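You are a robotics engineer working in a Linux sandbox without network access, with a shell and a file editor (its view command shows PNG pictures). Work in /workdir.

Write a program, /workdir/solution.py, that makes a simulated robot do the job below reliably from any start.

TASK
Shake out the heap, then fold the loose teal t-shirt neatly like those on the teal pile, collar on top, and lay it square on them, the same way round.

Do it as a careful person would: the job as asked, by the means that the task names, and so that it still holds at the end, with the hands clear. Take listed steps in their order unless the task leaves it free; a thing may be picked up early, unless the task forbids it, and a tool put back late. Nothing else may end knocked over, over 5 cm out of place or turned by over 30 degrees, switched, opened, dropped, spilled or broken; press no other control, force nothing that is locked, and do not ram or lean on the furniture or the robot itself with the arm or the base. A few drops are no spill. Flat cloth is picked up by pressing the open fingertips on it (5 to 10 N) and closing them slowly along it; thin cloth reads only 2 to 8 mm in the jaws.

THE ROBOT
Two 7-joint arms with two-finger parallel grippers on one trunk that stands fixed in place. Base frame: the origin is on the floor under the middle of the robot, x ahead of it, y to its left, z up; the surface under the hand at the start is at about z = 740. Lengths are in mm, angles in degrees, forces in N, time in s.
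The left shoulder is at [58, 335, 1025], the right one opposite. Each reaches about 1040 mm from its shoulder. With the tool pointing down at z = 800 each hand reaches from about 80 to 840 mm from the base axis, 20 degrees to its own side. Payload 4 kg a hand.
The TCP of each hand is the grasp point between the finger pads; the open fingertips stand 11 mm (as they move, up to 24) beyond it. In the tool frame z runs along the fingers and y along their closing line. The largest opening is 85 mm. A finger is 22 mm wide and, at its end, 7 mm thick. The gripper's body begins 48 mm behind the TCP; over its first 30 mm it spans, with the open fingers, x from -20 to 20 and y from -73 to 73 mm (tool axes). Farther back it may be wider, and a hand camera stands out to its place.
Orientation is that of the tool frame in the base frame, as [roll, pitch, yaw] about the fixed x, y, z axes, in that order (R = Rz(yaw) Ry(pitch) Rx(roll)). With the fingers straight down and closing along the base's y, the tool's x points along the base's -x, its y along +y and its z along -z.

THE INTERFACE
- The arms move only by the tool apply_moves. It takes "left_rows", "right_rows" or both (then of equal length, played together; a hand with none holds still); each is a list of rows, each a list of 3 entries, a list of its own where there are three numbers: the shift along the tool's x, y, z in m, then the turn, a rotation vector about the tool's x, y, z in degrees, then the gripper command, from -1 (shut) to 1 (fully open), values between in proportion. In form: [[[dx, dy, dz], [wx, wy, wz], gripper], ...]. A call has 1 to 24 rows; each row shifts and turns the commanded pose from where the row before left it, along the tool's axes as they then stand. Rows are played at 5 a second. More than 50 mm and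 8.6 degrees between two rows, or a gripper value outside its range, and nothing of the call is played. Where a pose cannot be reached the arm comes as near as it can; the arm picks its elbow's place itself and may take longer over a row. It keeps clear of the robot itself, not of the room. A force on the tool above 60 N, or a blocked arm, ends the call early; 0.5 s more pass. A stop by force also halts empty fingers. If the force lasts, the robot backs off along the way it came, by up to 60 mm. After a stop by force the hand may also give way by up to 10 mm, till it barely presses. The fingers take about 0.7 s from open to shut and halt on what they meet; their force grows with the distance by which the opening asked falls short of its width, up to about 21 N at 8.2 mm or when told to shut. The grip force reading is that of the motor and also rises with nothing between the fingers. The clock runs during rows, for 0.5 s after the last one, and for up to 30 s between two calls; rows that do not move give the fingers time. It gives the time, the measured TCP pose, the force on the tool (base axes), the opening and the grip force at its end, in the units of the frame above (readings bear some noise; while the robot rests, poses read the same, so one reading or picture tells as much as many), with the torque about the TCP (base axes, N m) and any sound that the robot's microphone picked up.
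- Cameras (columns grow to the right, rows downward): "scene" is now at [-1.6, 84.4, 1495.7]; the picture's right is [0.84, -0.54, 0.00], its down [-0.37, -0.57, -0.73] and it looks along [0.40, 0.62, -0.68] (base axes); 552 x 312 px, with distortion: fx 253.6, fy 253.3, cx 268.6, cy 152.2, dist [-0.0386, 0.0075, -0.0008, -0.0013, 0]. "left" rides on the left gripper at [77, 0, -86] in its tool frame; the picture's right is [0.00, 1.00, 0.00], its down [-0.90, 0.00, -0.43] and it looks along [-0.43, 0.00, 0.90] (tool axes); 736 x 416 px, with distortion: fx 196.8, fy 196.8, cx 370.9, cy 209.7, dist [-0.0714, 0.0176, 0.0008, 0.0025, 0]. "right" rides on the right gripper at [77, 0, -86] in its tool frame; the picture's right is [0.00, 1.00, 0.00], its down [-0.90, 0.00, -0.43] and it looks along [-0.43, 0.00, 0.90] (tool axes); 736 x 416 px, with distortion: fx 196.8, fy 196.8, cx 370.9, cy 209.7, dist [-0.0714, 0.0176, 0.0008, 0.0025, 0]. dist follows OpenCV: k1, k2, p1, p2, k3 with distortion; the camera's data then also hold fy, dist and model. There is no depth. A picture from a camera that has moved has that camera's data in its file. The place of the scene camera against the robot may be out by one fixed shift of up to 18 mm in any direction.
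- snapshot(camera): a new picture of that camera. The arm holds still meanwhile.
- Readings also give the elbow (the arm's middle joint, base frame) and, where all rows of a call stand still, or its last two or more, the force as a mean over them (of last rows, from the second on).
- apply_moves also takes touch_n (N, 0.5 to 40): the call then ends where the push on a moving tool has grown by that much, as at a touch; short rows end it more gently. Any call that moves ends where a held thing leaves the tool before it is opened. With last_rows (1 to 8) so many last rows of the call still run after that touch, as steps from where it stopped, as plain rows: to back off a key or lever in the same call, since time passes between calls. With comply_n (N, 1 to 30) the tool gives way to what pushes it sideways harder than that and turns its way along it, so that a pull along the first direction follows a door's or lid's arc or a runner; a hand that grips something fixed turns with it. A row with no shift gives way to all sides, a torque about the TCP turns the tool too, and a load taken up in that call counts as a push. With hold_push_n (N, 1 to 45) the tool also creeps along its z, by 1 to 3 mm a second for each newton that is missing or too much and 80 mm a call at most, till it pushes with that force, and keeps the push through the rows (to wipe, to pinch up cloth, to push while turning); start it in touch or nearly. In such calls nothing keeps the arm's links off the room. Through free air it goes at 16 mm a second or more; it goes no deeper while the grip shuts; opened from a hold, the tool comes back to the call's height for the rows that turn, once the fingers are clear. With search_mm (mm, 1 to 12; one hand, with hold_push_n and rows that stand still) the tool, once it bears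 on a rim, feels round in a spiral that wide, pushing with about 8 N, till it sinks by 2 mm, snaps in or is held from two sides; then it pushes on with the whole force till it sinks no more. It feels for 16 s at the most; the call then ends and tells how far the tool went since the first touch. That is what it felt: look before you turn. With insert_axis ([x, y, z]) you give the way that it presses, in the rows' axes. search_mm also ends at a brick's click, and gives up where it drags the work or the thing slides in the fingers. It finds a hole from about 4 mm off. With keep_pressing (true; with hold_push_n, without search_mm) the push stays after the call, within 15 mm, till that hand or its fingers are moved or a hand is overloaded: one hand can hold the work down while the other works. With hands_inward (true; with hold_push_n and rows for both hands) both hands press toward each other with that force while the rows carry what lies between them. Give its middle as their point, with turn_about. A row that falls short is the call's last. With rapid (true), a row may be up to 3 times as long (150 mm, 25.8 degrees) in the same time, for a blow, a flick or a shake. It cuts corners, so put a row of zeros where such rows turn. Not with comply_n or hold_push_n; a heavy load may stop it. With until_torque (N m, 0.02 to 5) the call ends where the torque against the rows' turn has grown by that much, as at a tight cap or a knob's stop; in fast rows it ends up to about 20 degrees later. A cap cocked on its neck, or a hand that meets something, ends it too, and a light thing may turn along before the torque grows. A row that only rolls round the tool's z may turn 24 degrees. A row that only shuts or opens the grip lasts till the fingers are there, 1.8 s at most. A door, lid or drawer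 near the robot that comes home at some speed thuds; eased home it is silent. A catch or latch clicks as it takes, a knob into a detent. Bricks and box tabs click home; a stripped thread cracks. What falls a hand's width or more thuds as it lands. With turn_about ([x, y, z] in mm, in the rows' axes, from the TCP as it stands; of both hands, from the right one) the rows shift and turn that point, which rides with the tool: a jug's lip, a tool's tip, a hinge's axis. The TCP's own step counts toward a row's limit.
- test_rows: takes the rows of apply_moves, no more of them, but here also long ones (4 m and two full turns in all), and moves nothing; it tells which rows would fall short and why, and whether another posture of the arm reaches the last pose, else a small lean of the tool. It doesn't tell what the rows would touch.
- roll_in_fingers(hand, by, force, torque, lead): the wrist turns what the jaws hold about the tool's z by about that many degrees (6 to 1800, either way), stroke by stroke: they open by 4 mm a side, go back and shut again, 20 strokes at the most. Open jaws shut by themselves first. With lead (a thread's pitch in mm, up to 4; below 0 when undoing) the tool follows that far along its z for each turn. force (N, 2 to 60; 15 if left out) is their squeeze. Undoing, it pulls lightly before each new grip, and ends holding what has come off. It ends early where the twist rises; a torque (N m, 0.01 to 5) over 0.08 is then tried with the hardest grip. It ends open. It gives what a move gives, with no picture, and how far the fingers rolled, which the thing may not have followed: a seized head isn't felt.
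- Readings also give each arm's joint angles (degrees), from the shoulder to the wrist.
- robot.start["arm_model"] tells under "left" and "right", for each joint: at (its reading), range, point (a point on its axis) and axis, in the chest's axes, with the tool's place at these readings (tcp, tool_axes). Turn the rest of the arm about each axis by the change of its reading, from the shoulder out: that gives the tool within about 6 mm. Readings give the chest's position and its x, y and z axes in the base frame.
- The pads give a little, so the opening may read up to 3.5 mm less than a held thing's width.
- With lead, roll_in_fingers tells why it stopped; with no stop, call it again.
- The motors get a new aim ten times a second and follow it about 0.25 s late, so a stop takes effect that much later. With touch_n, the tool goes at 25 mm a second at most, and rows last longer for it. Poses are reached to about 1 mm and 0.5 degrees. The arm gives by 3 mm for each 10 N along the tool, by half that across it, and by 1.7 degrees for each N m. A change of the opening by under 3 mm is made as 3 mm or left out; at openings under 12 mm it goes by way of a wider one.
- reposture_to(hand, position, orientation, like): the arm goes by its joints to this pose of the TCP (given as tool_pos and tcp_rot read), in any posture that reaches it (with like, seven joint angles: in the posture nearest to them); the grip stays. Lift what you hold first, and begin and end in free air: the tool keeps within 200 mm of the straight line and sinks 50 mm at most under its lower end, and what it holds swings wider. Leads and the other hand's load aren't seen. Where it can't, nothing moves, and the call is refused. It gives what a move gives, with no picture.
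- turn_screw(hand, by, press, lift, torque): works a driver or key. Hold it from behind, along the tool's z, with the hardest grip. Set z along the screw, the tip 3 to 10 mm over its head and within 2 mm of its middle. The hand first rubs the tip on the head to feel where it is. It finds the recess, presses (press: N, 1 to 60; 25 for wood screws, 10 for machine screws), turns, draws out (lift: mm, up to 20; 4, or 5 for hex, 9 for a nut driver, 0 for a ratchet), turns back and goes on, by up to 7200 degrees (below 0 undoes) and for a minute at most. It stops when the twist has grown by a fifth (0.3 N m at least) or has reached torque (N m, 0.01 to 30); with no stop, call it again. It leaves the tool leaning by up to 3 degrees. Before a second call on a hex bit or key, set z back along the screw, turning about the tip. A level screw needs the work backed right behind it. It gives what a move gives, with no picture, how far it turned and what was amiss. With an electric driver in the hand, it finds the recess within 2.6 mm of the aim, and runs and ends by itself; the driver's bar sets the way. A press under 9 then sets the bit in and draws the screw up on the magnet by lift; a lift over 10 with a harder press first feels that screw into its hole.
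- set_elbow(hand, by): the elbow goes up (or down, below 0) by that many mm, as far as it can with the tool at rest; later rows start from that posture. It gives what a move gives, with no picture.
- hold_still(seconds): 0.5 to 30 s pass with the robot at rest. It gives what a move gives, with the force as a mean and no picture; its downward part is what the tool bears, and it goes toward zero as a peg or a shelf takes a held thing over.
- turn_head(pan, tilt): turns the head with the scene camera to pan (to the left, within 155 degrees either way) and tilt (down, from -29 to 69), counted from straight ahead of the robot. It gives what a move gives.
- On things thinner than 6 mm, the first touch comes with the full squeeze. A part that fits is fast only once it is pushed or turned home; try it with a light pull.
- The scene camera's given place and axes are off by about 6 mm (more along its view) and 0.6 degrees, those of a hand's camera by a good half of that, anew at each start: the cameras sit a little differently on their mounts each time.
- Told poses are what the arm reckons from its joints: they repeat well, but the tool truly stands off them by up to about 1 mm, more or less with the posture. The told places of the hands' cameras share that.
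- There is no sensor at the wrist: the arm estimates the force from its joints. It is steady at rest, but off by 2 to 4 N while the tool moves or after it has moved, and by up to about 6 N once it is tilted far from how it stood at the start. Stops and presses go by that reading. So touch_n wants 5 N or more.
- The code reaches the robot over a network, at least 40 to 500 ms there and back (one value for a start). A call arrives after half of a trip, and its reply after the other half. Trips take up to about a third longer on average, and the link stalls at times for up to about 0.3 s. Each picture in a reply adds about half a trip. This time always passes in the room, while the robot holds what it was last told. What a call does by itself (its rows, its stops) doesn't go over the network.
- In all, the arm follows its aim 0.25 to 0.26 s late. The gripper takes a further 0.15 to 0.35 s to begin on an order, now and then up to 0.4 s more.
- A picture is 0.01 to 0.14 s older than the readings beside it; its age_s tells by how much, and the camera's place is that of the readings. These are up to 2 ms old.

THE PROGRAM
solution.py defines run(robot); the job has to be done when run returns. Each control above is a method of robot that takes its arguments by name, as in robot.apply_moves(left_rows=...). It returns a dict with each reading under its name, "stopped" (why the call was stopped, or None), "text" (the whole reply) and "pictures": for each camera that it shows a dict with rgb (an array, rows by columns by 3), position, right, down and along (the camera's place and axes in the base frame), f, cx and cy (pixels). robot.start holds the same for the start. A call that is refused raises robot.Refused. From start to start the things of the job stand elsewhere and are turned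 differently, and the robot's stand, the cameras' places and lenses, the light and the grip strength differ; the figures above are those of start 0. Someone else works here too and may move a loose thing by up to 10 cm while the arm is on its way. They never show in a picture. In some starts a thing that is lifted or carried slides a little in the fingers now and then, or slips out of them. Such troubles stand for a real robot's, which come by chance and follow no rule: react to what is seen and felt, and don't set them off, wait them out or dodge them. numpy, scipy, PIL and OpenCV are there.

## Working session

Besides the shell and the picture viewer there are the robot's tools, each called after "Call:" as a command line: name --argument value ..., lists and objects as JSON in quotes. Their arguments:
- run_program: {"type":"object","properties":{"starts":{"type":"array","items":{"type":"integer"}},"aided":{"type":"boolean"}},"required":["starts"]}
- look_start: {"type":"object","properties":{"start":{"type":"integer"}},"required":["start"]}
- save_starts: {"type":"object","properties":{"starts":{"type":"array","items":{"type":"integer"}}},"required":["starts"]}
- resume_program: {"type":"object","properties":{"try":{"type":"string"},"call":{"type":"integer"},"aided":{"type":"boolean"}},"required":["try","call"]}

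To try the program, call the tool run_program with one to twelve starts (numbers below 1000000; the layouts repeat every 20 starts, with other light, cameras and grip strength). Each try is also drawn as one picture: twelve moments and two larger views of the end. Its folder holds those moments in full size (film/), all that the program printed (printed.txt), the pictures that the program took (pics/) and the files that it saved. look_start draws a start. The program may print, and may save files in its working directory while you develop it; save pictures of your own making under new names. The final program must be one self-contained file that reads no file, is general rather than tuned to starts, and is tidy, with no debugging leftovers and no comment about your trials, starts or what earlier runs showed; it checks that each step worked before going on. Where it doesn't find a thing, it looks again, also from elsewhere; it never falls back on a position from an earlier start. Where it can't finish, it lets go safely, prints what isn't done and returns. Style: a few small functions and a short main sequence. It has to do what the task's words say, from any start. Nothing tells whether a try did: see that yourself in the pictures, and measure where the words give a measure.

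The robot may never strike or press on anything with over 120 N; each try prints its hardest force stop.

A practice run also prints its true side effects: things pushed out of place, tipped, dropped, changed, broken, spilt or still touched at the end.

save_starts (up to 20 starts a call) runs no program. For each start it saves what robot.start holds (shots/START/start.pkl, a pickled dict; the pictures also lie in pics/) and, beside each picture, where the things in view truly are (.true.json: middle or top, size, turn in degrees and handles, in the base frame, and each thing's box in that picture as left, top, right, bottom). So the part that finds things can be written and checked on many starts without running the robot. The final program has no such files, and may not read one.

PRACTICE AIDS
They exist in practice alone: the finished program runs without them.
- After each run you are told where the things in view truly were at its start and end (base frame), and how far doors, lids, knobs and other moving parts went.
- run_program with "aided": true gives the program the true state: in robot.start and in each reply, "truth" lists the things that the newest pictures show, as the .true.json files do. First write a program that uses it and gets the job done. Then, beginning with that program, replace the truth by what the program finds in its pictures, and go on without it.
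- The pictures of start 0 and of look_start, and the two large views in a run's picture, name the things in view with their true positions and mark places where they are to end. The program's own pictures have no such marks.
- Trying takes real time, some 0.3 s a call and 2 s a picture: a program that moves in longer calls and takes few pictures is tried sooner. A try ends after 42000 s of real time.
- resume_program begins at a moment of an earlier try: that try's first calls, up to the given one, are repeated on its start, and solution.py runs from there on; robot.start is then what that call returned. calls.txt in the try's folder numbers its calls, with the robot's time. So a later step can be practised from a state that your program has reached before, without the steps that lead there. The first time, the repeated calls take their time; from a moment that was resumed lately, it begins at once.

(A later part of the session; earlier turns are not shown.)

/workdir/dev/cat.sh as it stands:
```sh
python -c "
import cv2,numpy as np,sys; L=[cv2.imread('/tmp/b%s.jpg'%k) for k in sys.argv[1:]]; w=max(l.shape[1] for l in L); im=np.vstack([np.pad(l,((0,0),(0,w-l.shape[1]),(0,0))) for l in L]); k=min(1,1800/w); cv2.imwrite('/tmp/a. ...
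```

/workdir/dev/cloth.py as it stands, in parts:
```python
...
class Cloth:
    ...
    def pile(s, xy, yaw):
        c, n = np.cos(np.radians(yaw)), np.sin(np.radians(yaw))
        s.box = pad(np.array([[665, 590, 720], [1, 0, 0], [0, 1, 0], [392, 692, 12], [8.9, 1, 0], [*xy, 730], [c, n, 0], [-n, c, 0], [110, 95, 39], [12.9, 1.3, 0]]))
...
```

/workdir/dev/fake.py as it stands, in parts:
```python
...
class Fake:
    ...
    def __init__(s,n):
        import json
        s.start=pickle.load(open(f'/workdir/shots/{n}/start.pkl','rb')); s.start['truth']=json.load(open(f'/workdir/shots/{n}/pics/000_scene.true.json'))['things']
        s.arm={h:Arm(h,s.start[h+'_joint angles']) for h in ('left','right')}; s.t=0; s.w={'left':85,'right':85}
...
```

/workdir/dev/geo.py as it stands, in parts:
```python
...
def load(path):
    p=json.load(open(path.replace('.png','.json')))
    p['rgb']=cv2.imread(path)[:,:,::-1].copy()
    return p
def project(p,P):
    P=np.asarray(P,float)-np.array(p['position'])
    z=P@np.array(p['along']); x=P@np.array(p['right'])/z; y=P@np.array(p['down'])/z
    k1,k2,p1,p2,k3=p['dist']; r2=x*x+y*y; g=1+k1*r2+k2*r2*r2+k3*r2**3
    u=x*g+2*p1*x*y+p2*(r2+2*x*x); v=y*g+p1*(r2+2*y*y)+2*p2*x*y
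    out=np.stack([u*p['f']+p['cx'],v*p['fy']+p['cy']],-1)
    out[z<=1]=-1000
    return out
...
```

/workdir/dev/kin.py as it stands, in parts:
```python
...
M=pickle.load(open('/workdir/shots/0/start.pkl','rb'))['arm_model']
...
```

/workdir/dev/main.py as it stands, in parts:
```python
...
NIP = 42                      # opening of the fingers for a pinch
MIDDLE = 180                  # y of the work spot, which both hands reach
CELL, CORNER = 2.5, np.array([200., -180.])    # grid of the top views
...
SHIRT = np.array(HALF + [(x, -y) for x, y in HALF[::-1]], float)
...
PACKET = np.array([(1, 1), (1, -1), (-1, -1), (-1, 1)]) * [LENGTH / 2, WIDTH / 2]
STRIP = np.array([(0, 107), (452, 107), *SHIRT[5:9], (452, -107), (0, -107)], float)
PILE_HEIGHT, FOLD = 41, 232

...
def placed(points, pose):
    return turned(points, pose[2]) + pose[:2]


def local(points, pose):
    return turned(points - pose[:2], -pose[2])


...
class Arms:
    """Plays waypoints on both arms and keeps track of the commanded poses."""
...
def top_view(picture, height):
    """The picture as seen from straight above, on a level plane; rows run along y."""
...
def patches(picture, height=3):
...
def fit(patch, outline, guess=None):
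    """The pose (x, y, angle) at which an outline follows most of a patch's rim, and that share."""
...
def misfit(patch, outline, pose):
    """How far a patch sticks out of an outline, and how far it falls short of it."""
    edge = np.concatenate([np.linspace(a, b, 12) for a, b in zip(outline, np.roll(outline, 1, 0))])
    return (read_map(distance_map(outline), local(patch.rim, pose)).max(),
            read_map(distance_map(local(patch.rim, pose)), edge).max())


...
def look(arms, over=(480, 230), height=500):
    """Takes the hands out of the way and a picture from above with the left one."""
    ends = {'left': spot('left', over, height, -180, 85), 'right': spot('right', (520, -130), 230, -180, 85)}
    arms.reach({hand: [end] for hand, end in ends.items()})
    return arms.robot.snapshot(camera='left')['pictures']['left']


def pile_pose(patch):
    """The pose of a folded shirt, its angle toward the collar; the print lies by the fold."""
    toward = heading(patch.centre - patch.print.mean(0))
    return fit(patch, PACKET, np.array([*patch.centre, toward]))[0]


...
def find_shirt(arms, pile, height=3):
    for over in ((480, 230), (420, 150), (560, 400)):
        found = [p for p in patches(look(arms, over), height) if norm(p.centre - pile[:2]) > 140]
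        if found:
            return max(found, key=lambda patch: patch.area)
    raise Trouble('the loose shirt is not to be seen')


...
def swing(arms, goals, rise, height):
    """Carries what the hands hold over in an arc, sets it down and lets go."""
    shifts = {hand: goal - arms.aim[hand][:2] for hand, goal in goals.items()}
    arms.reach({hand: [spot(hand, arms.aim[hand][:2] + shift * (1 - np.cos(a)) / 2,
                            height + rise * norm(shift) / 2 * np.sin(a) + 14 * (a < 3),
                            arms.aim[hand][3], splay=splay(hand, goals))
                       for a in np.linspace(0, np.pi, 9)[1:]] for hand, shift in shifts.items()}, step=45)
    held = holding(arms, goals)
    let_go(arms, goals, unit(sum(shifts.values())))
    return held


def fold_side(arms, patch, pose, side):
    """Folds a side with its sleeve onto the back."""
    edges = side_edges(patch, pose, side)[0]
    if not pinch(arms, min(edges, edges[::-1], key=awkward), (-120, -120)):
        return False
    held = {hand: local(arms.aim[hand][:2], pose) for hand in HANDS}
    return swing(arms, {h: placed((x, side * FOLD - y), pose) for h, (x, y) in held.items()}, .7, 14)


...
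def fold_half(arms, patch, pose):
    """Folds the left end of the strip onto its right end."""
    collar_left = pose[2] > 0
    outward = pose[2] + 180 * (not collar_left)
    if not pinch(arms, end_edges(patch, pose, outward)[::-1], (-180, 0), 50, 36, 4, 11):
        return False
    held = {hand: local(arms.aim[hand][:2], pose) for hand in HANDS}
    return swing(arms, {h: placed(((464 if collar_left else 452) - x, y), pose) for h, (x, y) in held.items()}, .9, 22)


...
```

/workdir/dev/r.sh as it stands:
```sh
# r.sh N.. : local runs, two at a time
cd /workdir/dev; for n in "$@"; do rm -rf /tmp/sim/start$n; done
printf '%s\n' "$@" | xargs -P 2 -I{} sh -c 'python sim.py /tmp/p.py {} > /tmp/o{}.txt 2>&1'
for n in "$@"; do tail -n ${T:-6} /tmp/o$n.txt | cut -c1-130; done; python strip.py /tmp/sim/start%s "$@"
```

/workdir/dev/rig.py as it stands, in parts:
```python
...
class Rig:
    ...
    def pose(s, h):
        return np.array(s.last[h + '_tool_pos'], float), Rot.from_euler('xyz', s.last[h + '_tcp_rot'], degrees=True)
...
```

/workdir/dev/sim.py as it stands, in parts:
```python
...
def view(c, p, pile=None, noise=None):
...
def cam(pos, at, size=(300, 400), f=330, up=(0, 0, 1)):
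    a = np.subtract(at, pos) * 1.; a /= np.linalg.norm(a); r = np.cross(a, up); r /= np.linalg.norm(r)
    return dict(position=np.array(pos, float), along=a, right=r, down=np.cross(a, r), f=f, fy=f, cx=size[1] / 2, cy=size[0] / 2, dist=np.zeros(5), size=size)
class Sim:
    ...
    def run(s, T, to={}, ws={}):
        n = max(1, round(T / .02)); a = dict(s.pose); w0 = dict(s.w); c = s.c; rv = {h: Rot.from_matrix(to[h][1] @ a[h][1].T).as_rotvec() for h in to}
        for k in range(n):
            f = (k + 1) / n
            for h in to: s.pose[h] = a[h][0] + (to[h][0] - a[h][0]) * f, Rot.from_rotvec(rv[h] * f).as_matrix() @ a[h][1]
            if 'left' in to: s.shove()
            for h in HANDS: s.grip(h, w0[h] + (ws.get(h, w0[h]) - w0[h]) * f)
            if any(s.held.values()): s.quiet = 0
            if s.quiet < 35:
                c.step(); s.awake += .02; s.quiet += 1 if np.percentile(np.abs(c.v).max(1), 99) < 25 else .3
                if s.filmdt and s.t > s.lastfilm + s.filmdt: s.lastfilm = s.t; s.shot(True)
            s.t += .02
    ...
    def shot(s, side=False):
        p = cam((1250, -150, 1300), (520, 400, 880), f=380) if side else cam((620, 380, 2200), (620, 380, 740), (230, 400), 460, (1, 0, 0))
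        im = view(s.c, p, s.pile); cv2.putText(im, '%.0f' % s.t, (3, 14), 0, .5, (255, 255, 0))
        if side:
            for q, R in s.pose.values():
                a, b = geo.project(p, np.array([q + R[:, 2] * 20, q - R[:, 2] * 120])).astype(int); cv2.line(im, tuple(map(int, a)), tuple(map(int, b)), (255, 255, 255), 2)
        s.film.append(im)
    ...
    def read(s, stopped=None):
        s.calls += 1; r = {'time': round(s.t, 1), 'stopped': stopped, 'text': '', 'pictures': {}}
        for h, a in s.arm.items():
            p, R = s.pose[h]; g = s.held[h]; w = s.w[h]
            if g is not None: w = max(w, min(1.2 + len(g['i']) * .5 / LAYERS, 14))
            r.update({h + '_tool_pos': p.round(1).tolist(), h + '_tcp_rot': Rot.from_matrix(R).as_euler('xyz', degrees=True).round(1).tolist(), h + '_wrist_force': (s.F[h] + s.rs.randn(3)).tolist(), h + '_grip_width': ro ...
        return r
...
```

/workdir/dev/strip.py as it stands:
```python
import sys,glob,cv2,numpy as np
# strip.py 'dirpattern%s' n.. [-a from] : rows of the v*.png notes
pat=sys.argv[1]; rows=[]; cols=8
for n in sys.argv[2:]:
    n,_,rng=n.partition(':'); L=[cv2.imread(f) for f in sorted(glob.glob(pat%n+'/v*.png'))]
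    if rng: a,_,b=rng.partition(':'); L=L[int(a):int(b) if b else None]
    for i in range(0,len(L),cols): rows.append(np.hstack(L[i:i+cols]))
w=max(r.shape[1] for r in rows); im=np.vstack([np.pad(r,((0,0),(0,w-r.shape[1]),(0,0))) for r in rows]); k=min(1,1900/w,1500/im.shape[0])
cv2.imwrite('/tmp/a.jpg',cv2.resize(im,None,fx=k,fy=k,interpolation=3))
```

View /tmp/a.jpg

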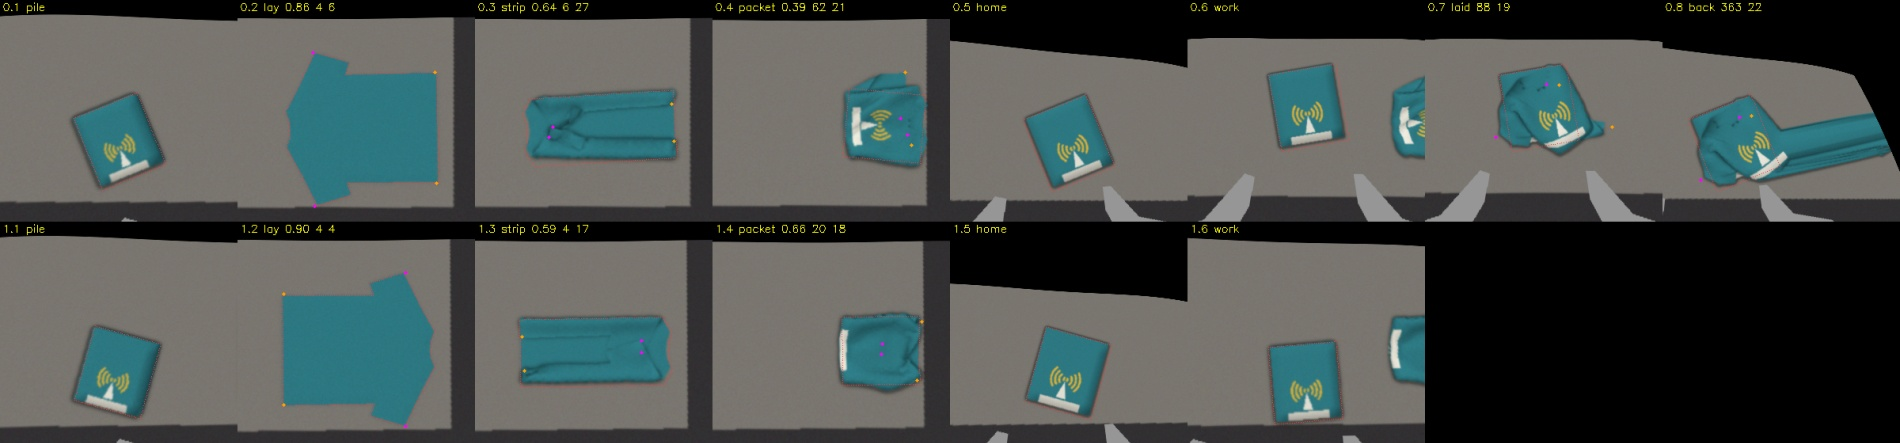

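```bash
cd /workdir/dev; python - <<'E'
s=open('sim.py').read()
s=s.replace("p = cam((1250, -150, 1300), (520, 400, 880), f=380) if side","p = cam((1200, 0, 1150), (520, 220, 840), (230, 330), f=330) if side")
s=s.replace("if s.filmdt and s.t > s.lastfilm + s.filmdt:","if s.filmdt and s.t > s.lastfilm + s.filmdt and s.t > float(os.environ.get('T0', 0)) and any(s.held.values()):").replace("cols=5","cols=6")
open('sim.py','w').write(s)
E
FILM=.75 T0=33 FLAT=1 LAYERS=2 T=1 sh r.sh 0 1; python -c "
import cv2,numpy as np
cv2.imwrite('/tmp/a.jpg',np.vstack([cv2.imread('/tmp/sim/%d.jpg'%i) for i in (0,1)]))"; grep -A30 "## strip" /tmp/sim/start0/log.txt | cut -c1-200
```

```text
== start 0 sim 101 awake 36 real 53
ValueError: min() iterable argument is empty
## strip 533 -63 94  score=0.64 out=6.00 short=27.18 z=8.00
c19 19 real 0 dt 4.8 t 36 | L 590 391 796 F -2 0 2 w 50.0 q -14 46 -9 86 3 48 0 | R 411 364 798 F 1 1 1 w 50.0 q 77 69 8 44 29 54 108 
c20 3 real 0 dt 1.3 t 37 | L 589 391 766 F 1 -1 0 w 50.0 q -14 49 -8 87 4 44 0 | R 412 364 768 F 1 -2 0 w 50.0 q 77 72 8 43 29 53 107 
c21 7 real 2 dt 2.1 t 39 | L 592 366 766 F 0 1 1 w 4.5 q -11 49 -8 88 3 44 -2 | R 417 342 768 F 1 1 -1 w 2.2 q 76 70 7 45 29 55 108 
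c22 1 real 1 dt 0.9 t 40 | L 592 366 790 F 0 1 1 w 4.5 q -11 47 -8 87 3 47 -2 | R 417 342 793 F 1 -1 0 w 2.2 q 76 68 7 46 29 56 109 
c23 16 real 5 dt 4.0 t 44 | L 620 -16 785 F 0 0 -2 w 4.5 q 28 76 -6 22 -1 94 -36 | R 447 -15 786 F 1 0 0 w 2.2 q 43 40 -3 106 24 27 132 
c24 5 real 3 dt 1.7 t 46 | L 620 -49 871 F -1 0 -1 w 45.0 q 30 69 -6 22 -1 95 -38 | R 449 -49 871 F 1 -1 -1 w 45.0 q 35 29 -9 106 22 38 139 
c25 17 real 0 dt 4.1 t 50 | L 479 230 1250 F 1 0 0 w 85.0 q 10 17 -6 48 2 110 -15 | R 522 -127 981 F -1 -1 1 w 85.0 q 45 32 36 80 -19 74 -6 
c26 snap truth ['695 -40 741', '467 -58 744', '551 -24 744', '498 -47 744'] neck 535 -99 741 open 0 top None 
## packet 527 27 -95  score=0.39 out=62.00 short=21.18 z=14.00
c27 8 real 0 dt 2.6 t 52 | L 452 825 1080 F -1 0 0 w 85.0 q -49 36 6 50 -4 81 54 | R 520 -130 980 F 1 -1 1 w 85.0 q 45 32 36 81 -19 73 -8 
c28 snap truth ['695 -40 741', '467 -58 744', '551 -24 744', '498 -47 744'] neck 535 -99 741 open 0 top None 
## home 472 845 22  z=41.00
goal 583 450 9
c29 11 real 0 dt 3.2 t 56 | L 416 983 830 F 3 -1 0 w 85.0 q -42 64 34 49 -13 57 -52 
c30 4 real 0 dt 1.5 t 57 | L 425 961 760 F 1 0 -1 w 85.0 q -43 69 31 49 -15 56 -52 
c31 20 real 0 dt 4.7 t 62 | L 563 567 760 F 0 0 0 w 85.0 q -15 52 19 83 -20 48 -59 
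c32 4 real 0 dt 1.5 t 63 | L 557 601 900 F 2 1 0 w 85.0 q -18 42 21 73 -16 67 -60 
c33 9 real 0 dt 2.5 t 66 | L 558 450 1080 F -1 0 1 w 85.0 q -15 28 -2 63 1 89 13 | R 520 -130 980 F 1 1 0 w 85.0 q 45 31 35 81 -18 73 -8 
c34 snap truth ['695 -40 741', '467 -58 744', '551 -24 744', '498 -47 744'] neck 535 -99 741 open 0 top None 
## work 585 439 10  z=41.00
c35 10 real 0 dt 3.0 t 69 | L 599 -99 797 F 1 0 0 w 60.0 q 42 66 -1 40 12 73 -43 | R 433 -83 796 F -1 1 -2 w 60.0 q 45 38 24 111 -38 35 -1 
c36 3 real 0 dt 1.3 t 70 | L 599 -99 767 F 1 2 -2 w 60.0 q 42 69 -1 40 12 72 -43 | R 433 -83 766 F -1 0 1 w 60.0 q 43 41 20 112 -41 31 2 
c37 7 real 3 dt 2.1 t 72 | L 601 -70 769 F 0 -2 1 w 1.9 q 41 69 -1 41 12 74 -41 | R 436 -54 768 F -1 0 -1 w 4.0 q 46 42 21 108 -40 33 -2 
c38 1 real 2 dt 0.9 t 73 | L 601 -70 794 F 0 -1 0 w 1.9 q 41 66 -1 41 12 75 -41 | R 436 -54 793 F 1 1 0 w 4.0 q 48 39 24 108 -38 36 -5 
c39 9 real 3 dt 2.5 t 76 | L 626 140 996 F -1 1 1 w 1.9 q 16 58 -8 24 4 111 -16 | R 448 155 996 F -1 0 0 w 4.0 q 79 42 45 66 -20 70 -46 
c40 14 real 4 dt 3.5 t 79 | L 427 503 1037 F -1 1 1 w 1.9 q -24 19 14 86 -16 84 -60 | R 448 318 1032 F 0 1 0 w 4.0 q 57 38 4 70 -24 35 59 
## hang   
c41 11 real 4 dt 2.9 t 82 | L 655 541 819 F -1 -1 0 w 1.9 q -21 59 11 55 -23 72 -66 | R 671 354 806 F 2 -2 1 w 4.0 q 29 80 -41 56 -11 -12 97 
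c42 5 real 2 dt 1.7 t 84 | L 687 546 904 F 1 0 -1 w 45.0 q -21 55 12 46 -23 80 -69 | R 705 361 890 F -1 0 -1 w 45.0 q 28 78 -46 53 -7 -13 97 
c43 15 real 0 dt 4.0 t 88 | L 560 439 1080 F 0 -1 -1 w 85.0 q -15 28 -5 63 2 89 11 | R 520 -130 981 F -2 0 -1 w 85.0 q 50 34 46 81 -25 76 -3 
```

View /tmp/a.jpg

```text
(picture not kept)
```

```bash
cd /workdir/dev; cat > e2.py <<'E'
import sys,os
os.environ['FLAT']='1'
from sim import *
import main as M
from main import *
n=int(sys.argv[1]); s=Sim(n); s.warn=lambda *a:0; arms=Arms(s); pile=np.r_[s.pile[0],0]; c=s.c
patch=find_shirt(arms,pile); pose,_=fit(patch,SHIRT); far=1 if pose[2]<0 else -1
for side in (far,-far): fold_side(arms,patch,pose,side)
patch=find_shirt(arms,pile,8); pose,_=fit(patch,STRIP,pose); print(pose.round())
A=s.apply_moves
def ap(**k):
    r=A(**k); g=s.held['left']
    pick=lambda u,v:c.x[np.argmin(np.linalg.norm(c.U-(u,v),axis=1)),1:3].round()
    print(s.pose['left'][0].round(), None if g is None else c.U[g['i'],1].round(), [pick(0,v).tolist() for v in (0,120,240,360,420,467)]); return r
s.apply_moves=ap
fold_half(arms,patch,pose)
E
LAYERS=2 python e2.py 0 & LAYERS=2 python e2.py 1 > /tmp/o1.txt; wait; cat /tmp/o1.txt
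```

```text
[530. -65.  90.]
[610. 378. 795.] None [[-57.0, 741.0], [60.0, 741.0], [177.0, 741.0], [309.0, 741.0], [368.0, 741.0], [405.0, 741.0]]
[610. 378. 766.] None [[-57.0, 741.0], [60.0, 741.0], [177.0, 741.0], [309.0, 741.0], [368.0, 741.0], [405.0, 741.0]]
[610. 353. 766.] [463. 455. 446. 412. 412. 412. 427. 427. 428. 442. 412. 412. 412. 427.
 427. 442.] [[-57.0, 741.0], [60.0, 741.0], [177.0, 741.0], [309.0, 741.0], [365.0, 747.0], [391.0, 746.0]]
[610. 353. 791.] [463. 455. 446. 412. 412. 412. 427. 427. 428. 442. 412. 412. 412. 427.
 427. 442.] [[-57.0, 741.0], [60.0, 741.0], [177.0, 741.0], [308.0, 741.0], [361.0, 759.0], [387.0, 759.0]]
[618. -15. 786.] [463. 455. 446. 412. 412. 412. 427. 427. 428. 442. 412. 412. 412. 427.
 427. 442.] [[-45.0, 741.0], [72.0, 741.0], [109.0, 756.0], [-19.0, 750.0], [-25.0, 769.0], [-5.0, 767.0]]
[617. -48. 872.] None [[-45.0, 741.0], [72.0, 741.0], [104.0, 754.0], [-26.0, 749.0], [-49.0, 765.0], [-83.0, 756.0]]
[518. 428. -88.]
[603. 421. 796.] None [[423.0, 741.0], [306.0, 741.0], [189.0, 741.0], [57.0, 741.0], [-2.0, 741.0], [-41.0, 741.0]]
[603. 421. 766.] None [[423.0, 741.0], [306.0, 741.0], [189.0, 741.0], [57.0, 741.0], [-2.0, 741.0], [-41.0, 741.0]]
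[604. 396. 766.] [ 0.  0.  0.  0. 16. 12. 15. 30. 30. 28.  0.  0.  0. 16. 12. 15. 30. 30.
 28.] [[410.0, 755.0], [306.0, 741.0], [189.0, 741.0], [57.0, 741.0], [-2.0, 741.0], [-41.0, 741.0]]
[604. 396. 791.] [ 0.  0.  0.  0. 16. 12. 15. 30. 30. 28.  0.  0.  0. 16. 12. 15. 30. 30.
 28.] [[405.0, 776.0], [307.0, 741.0], [189.0, 741.0], [57.0, 741.0], [-2.0, 741.0], [-41.0, 741.0]]
[620.  15. 786.] [ 0.  0.  0.  0. 16. 12. 15. 30. 30. 28.  0.  0.  0. 16. 12. 15. 30. 30.
 28.] [[20.0, 784.0], [19.0, 756.0], [135.0, 763.0], [63.0, 741.0], [4.0, 741.0], [-37.0, 741.0]]
[619. -19. 871.] None [[-43.0, 755.0], [19.0, 757.0], [136.0, 762.0], [63.0, 741.0], [4.0, 741.0], [-36.0, 741.0]]
```

```bash
cd /workdir/dev; python - <<'E'
s=open('main.py').read()
s=s.replace("height + rise * norm(shift) / 2 * np.sin(a) + 14 * (a < 3),","max(rise * norm(shift) / 2 * np.sin(a) ** (1 + SHAPE * (a > 1.6)), height + 12 * (a < 3)),")
s=s.replace("PILE_HEIGHT, FOLD = 41, 232","PILE_HEIGHT, FOLD, SHAPE, RISE = 41, 224, 1, .92").replace("held.items()}, .9, 22)","held.items()}, RISE, 18)").replace("held.items()}, .7, 14)","held.items()}, .8, 12)")
s=s.replace("placed((x, side * FOLD - y), pose)","placed((x, side * (FOLD - 14 * (x < 200)) - y), pose)").replace("MIDDLE = 180 ","MIDDLE = 192 ")
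open('main.py','w').write(s)
E
cat > e2.py <<'E'
import sys,os,copy
os.environ['FLAT']='1'
from sim import *
import main as M
from main import *
n=int(sys.argv[1]); s=Sim(n); s.warn=lambda *a:0; arms=Arms(s); pile=np.r_[s.pile[0],0]; c=s.c; o=[]
def pic(t): im=view(c,cam((520,150,2000),(520,150,740),(220,320),680,(1,0,0))); cv2.putText(im,t,(3,14),0,.45,(255,255,0)); o.append(im)
patch=find_shirt(arms,pile); pose,_=fit(patch,SHIRT); far=1 if pose[2]<0 else -1
for side in (far,-far): fold_side(arms,patch,pose,side)
patch=find_shirt(arms,pile,8); pose,_=fit(patch,STRIP,pose); x=c.x.copy(); pic('strip'); print(np.ptp(local(patch.rim,pose),axis=0))
for M.SHAPE,M.RISE in ((0,.85),(.5,.92),(1,.92),(1,1),(2,1)):
    c.x[:]=x; c.v[:]=0; fold_half(arms,patch,pose); s.run(.5)
    pick=lambda u,v:int(c.x[np.argmin(np.linalg.norm(c.U-(u,v),axis=1)),1])
    pic('%s %s hem %d neck %d fold %d'%(M.SHAPE,M.RISE,pick(0,0),pick(0,467),c.x[:,1].max()))
cv2.imwrite('/tmp/b%d.jpg'%n,np.hstack(o)[...,::-1])
E
LAYERS=2 python e2.py 0 & LAYERS=2 python e2.py 1; wait; sh cat.sh 0 1
```

```text
[475. 195.]
[475.36390039 204.13199957]
```

View /tmp/a.jpg

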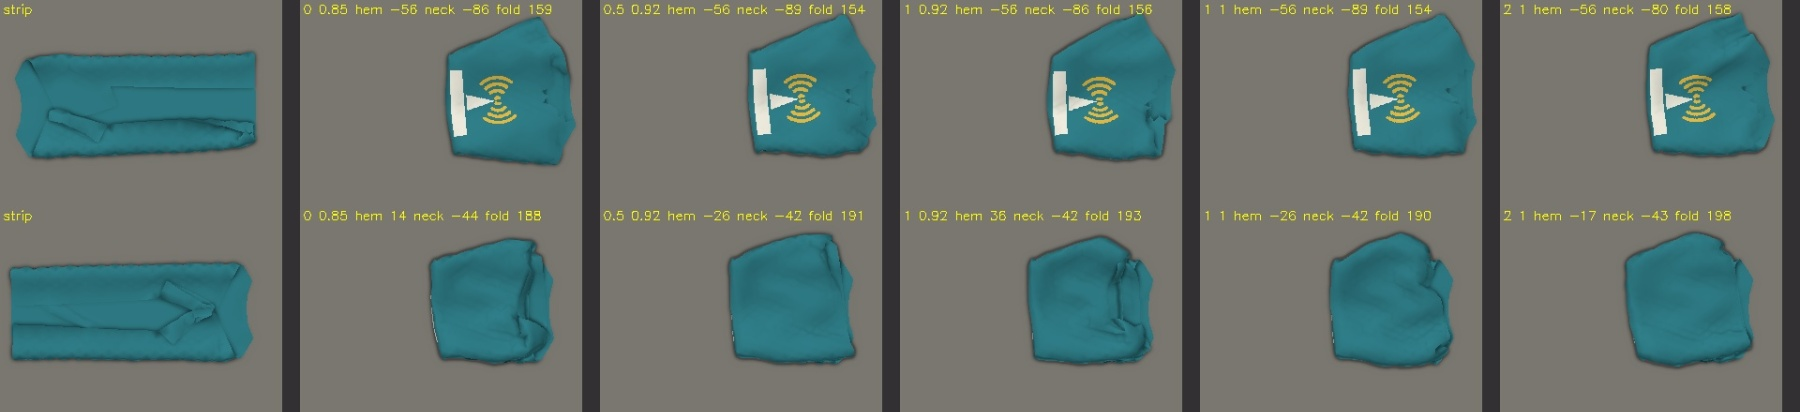

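```bash
cd /workdir/dev; cat geo.py | head -14; python - <<'E'
import pickle,json,glob,cv2,numpy as np,time
from main import *
import geo
for n in range(20):
    s=pickle.load(open(f'/workdir/shots/{n}/start.pkl','rb')); th=[t for t in json.load(open(f'/workdir/shots/{n}/pics/000_left.true.json'))['things'] if t['name'].startswith('folded')]
    t0=time.time(); P=patches(s['pictures']['left'],41)
    print(n,[(np.round(t['centre'][:2]).tolist(),round(t['yaw']+90)) for t in th[:1]],[(int(p.area),int(len(p.print)*6.25),*( [pile_pose(p).round().tolist(),np.round(misfit(p,PACKET,pile_pose(p))).tolist()] if p.face_up else [])) for p in P],round(time.time()-t0,1))
print(s['pictures']['left'].keys())
E
ls /workdir/runs/008_start0/pics /workdir/runs/007_start4/pics
```

```text
import numpy as np, cv2, json, pickle
def load(path):
    p=json.load(open(path.replace('.png','.json')))
    p['rgb']=cv2.imread(path)[:,:,::-1].copy()
    return p
def project(p,P):
    P=np.asarray(P,float)-np.array(p['position'])
    z=P@np.array(p['along']); x=P@np.array(p['right'])/z; y=P@np.array(p['down'])/z
    k1,k2,p1,p2,k3=p['dist']; r2=x*x+y*y; g=1+k1*r2+k2*r2*r2+k3*r2**3
    u=x*g+2*p1*x*y+p2*(r2+2*x*x); v=y*g+p1*(r2+2*y*y)+2*p2*x*y
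    out=np.stack([u*p['f']+p['cx'],v*p['fy']+p['cy']],-1)
    out[z<=1]=-1000
    return out
def rays(p,uv):
0 [([480.0, 846.0], 22)] [(34218, 0), (24156, 0)] 0.0
1 [([453.0, 820.0], -16)] [(35437, 0), (27387, 0)] 0.0
2 [] [(28993, 0), (27318, 225)] 0.0
3 [([464.0, 852.0], 17)] [(33512, 0), (25981, 650)] 0.0
4 [([475.0, 861.0], -11)] [(34856, 0), (24375, 0)] 0.0
5 [([467.0, 722.0], 21)] [(34625, 0), (26368, 0)] 0.0
6 [([479.0, 759.0], 21)] [(34168, 0), (25856, 156)] 0.0
7 [([507.0, 743.0], 29)] [(26537, 0), (28943, 0)] 0.0
8 [([503.0, 830.0], -26)] [(37887, 0), (26343, 0)] 0.0
9 [] [(35850, 0), (24912, 125)] 0.0
10 [([444.0, 856.0], -9)] [(35606, 0), (24762, 0)] 0.0
11 [] [(31625, 0), (28881, 362)] 0.0
12 [([421.0, 824.0], -1)] [(34975, 0), (23137, 0)] 0.0
13 [] [(34850, 0), (27543, 0)] 0.0
14 [([507.0, 717.0], 32)] [(32981, 0), (28837, 0)] 0.0
15 [([463.0, 717.0], 0)] [(35287, 0), (24225, 587)] 0.0
16 [] [(27750, 0), (23243, 56)] 0.0
17 [([452.0, 721.0], -3)] [(33856, 0), (27625, 0)] 0.0
18 [([513.0, 870.0], 27)] [(34450, 0), (23650, 18)] 0.0
19 [([444.0, 737.0], -3)] [(34406, 0), (27156, 0)] 0.0
dict_keys(['position', 'right', 'down', 'along', 'f', 'cx', 'cy', 'fy', 'dist', 'model', 'age_s', 'rgb'])
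/workdir/runs/007_start4/pics:
000_left.json
000_left.png
000_right.json
000_right.png
000_scene.json
000_scene.png
008_scene.json
008_scene.png
010_right.json
010_right.png
012_right.json
012_right.png
020_scene.json
020_scene.png
022_left.json
022_left.png
024_left.json
024_left.png
032_scene.json
032_scene.png
034_scene.json
034_scene.png
036_right.json
036_right.png
038_right.json
038_right.png
042_scene.json
042_scene.png
046_scene.json
046_scene.png
052_left.json
052_left.png
054_right.json
054_right.png
055_scene.json
055_scene.png
057_left.json
057_left.png

/workdir/runs/008_start0/pics:
000_left.json
000_left.png
000_right.json
000_right.png
000_scene.json
000_scene.png
001_left.json
001_left.png
005_left.json
005_left.png
007_left.json
007_left.png
009_left.json
009_left.png
```

```bash
cd /workdir/dev; python - <<'E'
import pickle,json,glob,cv2,numpy as np,time
from main import *
import geo
o=[]
F=['/workdir/shots/0/pics/000_left.png','/workdir/shots/5/pics/000_left.png','/workdir/runs/008_start0/pics/001_left.png','/workdir/runs/008_start1/pics/001_left.png','/workdir/runs/008_start2/pics/005_left.png','/workdir/runs/008_start3/pics/001_left.png']
for f in F:
    p=geo.load(f); p={k:np.array(v) for k,v in p.items()}; P=patches(p,41); im=top_view(p,41).copy()
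    for q in P:
        for r in np.int32((q.rim-CORNER)/CELL): im[r[1],r[0]]=255,0,0
        for r in np.int32((q.print-CORNER)/CELL): im[r[1],r[0]]=255,0,255
    print(f[-30:],p['position'].round(),[(int(p.area),int(len(p.print)*6.25),*( [pile_pose(p).round().tolist(),np.round(misfit(p,PACKET,pile_pose(p))).tolist()] if p.face_up else [])) for p in P])
    o.append(im[150:520,:280])
cv2.imwrite('/tmp/a.jpg',np.hstack(o)[...,::-1])
E
```

```text
kdir/shots/0/pics/000_left.png [ 391.  609. 1167.] [(34218, 0), (24156, 0)]
kdir/shots/5/pics/000_left.png [ 357.  515. 1197.] [(34625, 0), (26368, 0)]
s/008_start0/pics/001_left.png [ 391.  609. 1167.] [(34312, 0), (24256, 0)]
s/008_start1/pics/001_left.png [ 416.  570. 1106.] [(35412, 0), (27356, 0)]Traceback (most recent call last):
  File "<stdin>", line 7, in <module>
  File "/workdir/dev/geo.py", line 3, in load
    p=json.load(open(path.replace('.png','.json')))
                ~~~~^^^^^^^^^^^^^^^^^^^^^^^^^^^^^^
FileNotFoundError: [Errno 2] No such file or directory: '/workdir/runs/008_start2/pics/005_left.json'
```

View /tmp/a.jpg

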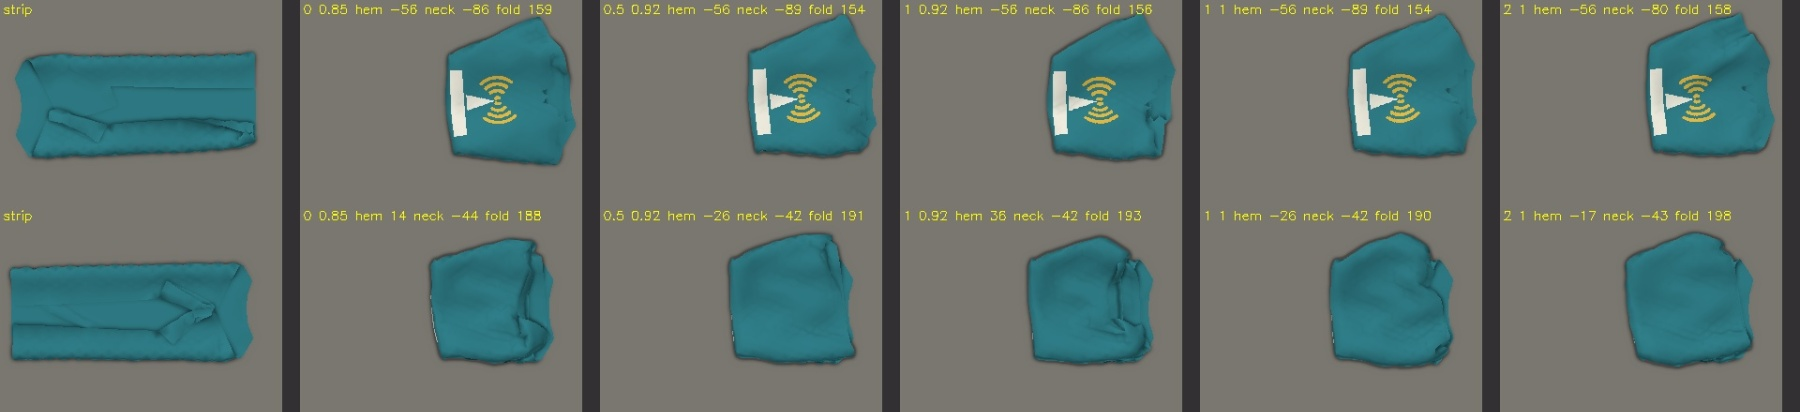

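```bash
cd /workdir/dev; cat > pv.py <<'E'
import sys,glob,cv2,numpy as np
from main import *
import geo
o=[]
for f in sys.argv[1:]:
    p=geo.load(f); p={k:np.array(v) for k,v in p.items()}; P=patches(p,41); im=top_view(p,41).copy()
    for q in P:
        for r in np.int32((q.rim-CORNER)/CELL): im[r[1],r[0]]=255,0,0
        for r in np.int32((q.print-CORNER)/CELL): im[r[1],r[0]]=255,0,255
    print(f[-30:],p['position'].round(),[(int(p.area),int(len(p.print)*6.25),*( [pile_pose(p).round().tolist(),np.round(misfit(p,PACKET,pile_pose(p))).tolist()] if p.face_up else [])) for p in P])
    o.append(im[150:520,:240])
cv2.imwrite('/tmp/a.jpg',np.hstack(o)[...,::-1])
E
python pv.py ../shots/0/pics/000_left.png ../shots/0/pics/000_scene.png ../runs/008_start0/pics/00[579]_left.png ../runs/008_start1/pics/00[579]_left.png
```

```text
../shots/0/pics/000_left.png [ 391.  609. 1167.] [(34218, 0), (24156, 0)]
../shots/0/pics/000_scene.png [  -2.   84. 1496.] [(28768, 212)]
s/008_start0/pics/005_left.png [429. 973. 856.] []
s/008_start0/pics/007_left.png [457. 927. 854.] []
s/008_start0/pics/009_left.png [ 462.  934. 1032.] [(39125, 0)]
s/008_start1/pics/005_left.png [497. 942. 859.] []
s/008_start1/pics/007_left.png [487. 895. 852.] []
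s/008_start1/pics/009_left.png [ 496.  908. 1036.] [(37512, 0), (12693, 0)]
```

View /tmp/a.jpg

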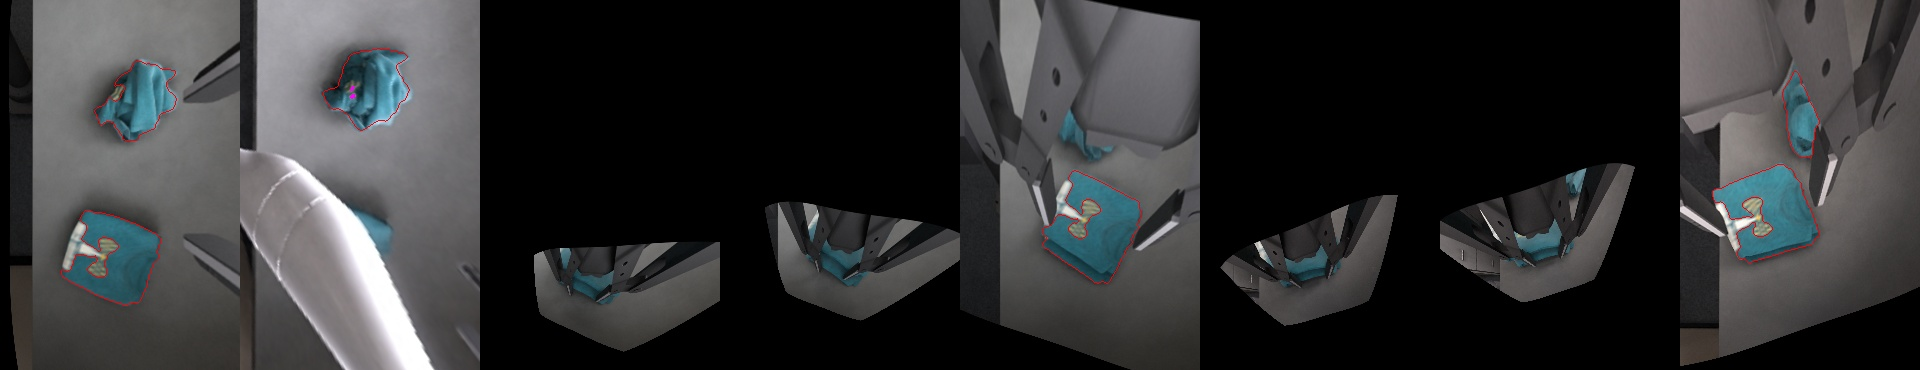

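```bash
cd /workdir/dev; python - <<'E'
import json,cv2,numpy as np,main,geo
from main import *
main.CELL=.8; o=[]
for n in (0,5,15,12):
    th=[t for t in json.load(open(f'/workdir/shots/{n}/pics/000_left.true.json'))['things'] if t['name'].startswith('folded')]
    if n==0: print(json.dumps(th))
    c=np.array(th[0]['centre'][:2]); main.CORNER=c-(140,170)-(20,0)
    p={k:np.array(v) for k,v in geo.load(f'/workdir/shots/{n}/pics/000_left.png').items()}
    x,y=np.meshgrid(np.arange(420)*.8+main.CORNER[0],np.arange(425)*.8+main.CORNER[1]); q=geo.project(p,np.dstack([x,y,x*0+780])).astype(np.float32); im=cv2.remap(p['rgb'],q[...,0],q[...,1],2)
    cv2.polylines(im,[np.int32((placed(PACKET,np.r_[c,th[0]['yaw']+90])-main.CORNER)/.8)],True,(255,0,0)); o.append(im); print(p['position'].round(),th[0].get('size'))
cv2.imwrite('/tmp/a.jpg',np.hstack(o)[...,::-1])
E
```

```text
[{"name": "folded teal t-shirt", "centre": [480.0, 846.0, 771.0], "size": [215.0, 244.0, 21.0], "yaw": -68.0, "tilt": 0, "foot_top_z": [761.0, 781.0], "box": [430, 93, 538, 222]}, {"name": "folded teal t-shirt", "centre": [488.0, 856.0, 750.0], "size": [215.0, 244.0, 21.0], "yaw": -71.0, "tilt": 0, "foot_top_z": [738.0, 762.0]}]
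[ 391.  609. 1167.] [215.0, 244.0, 21.0]
[ 357.  515. 1197.] [215.0, 244.0, 21.0]
[ 337.  546. 1197.] [215.0, 244.0, 21.0]
[ 449.  544. 1117.] [215.0, 244.0, 21.0]
```

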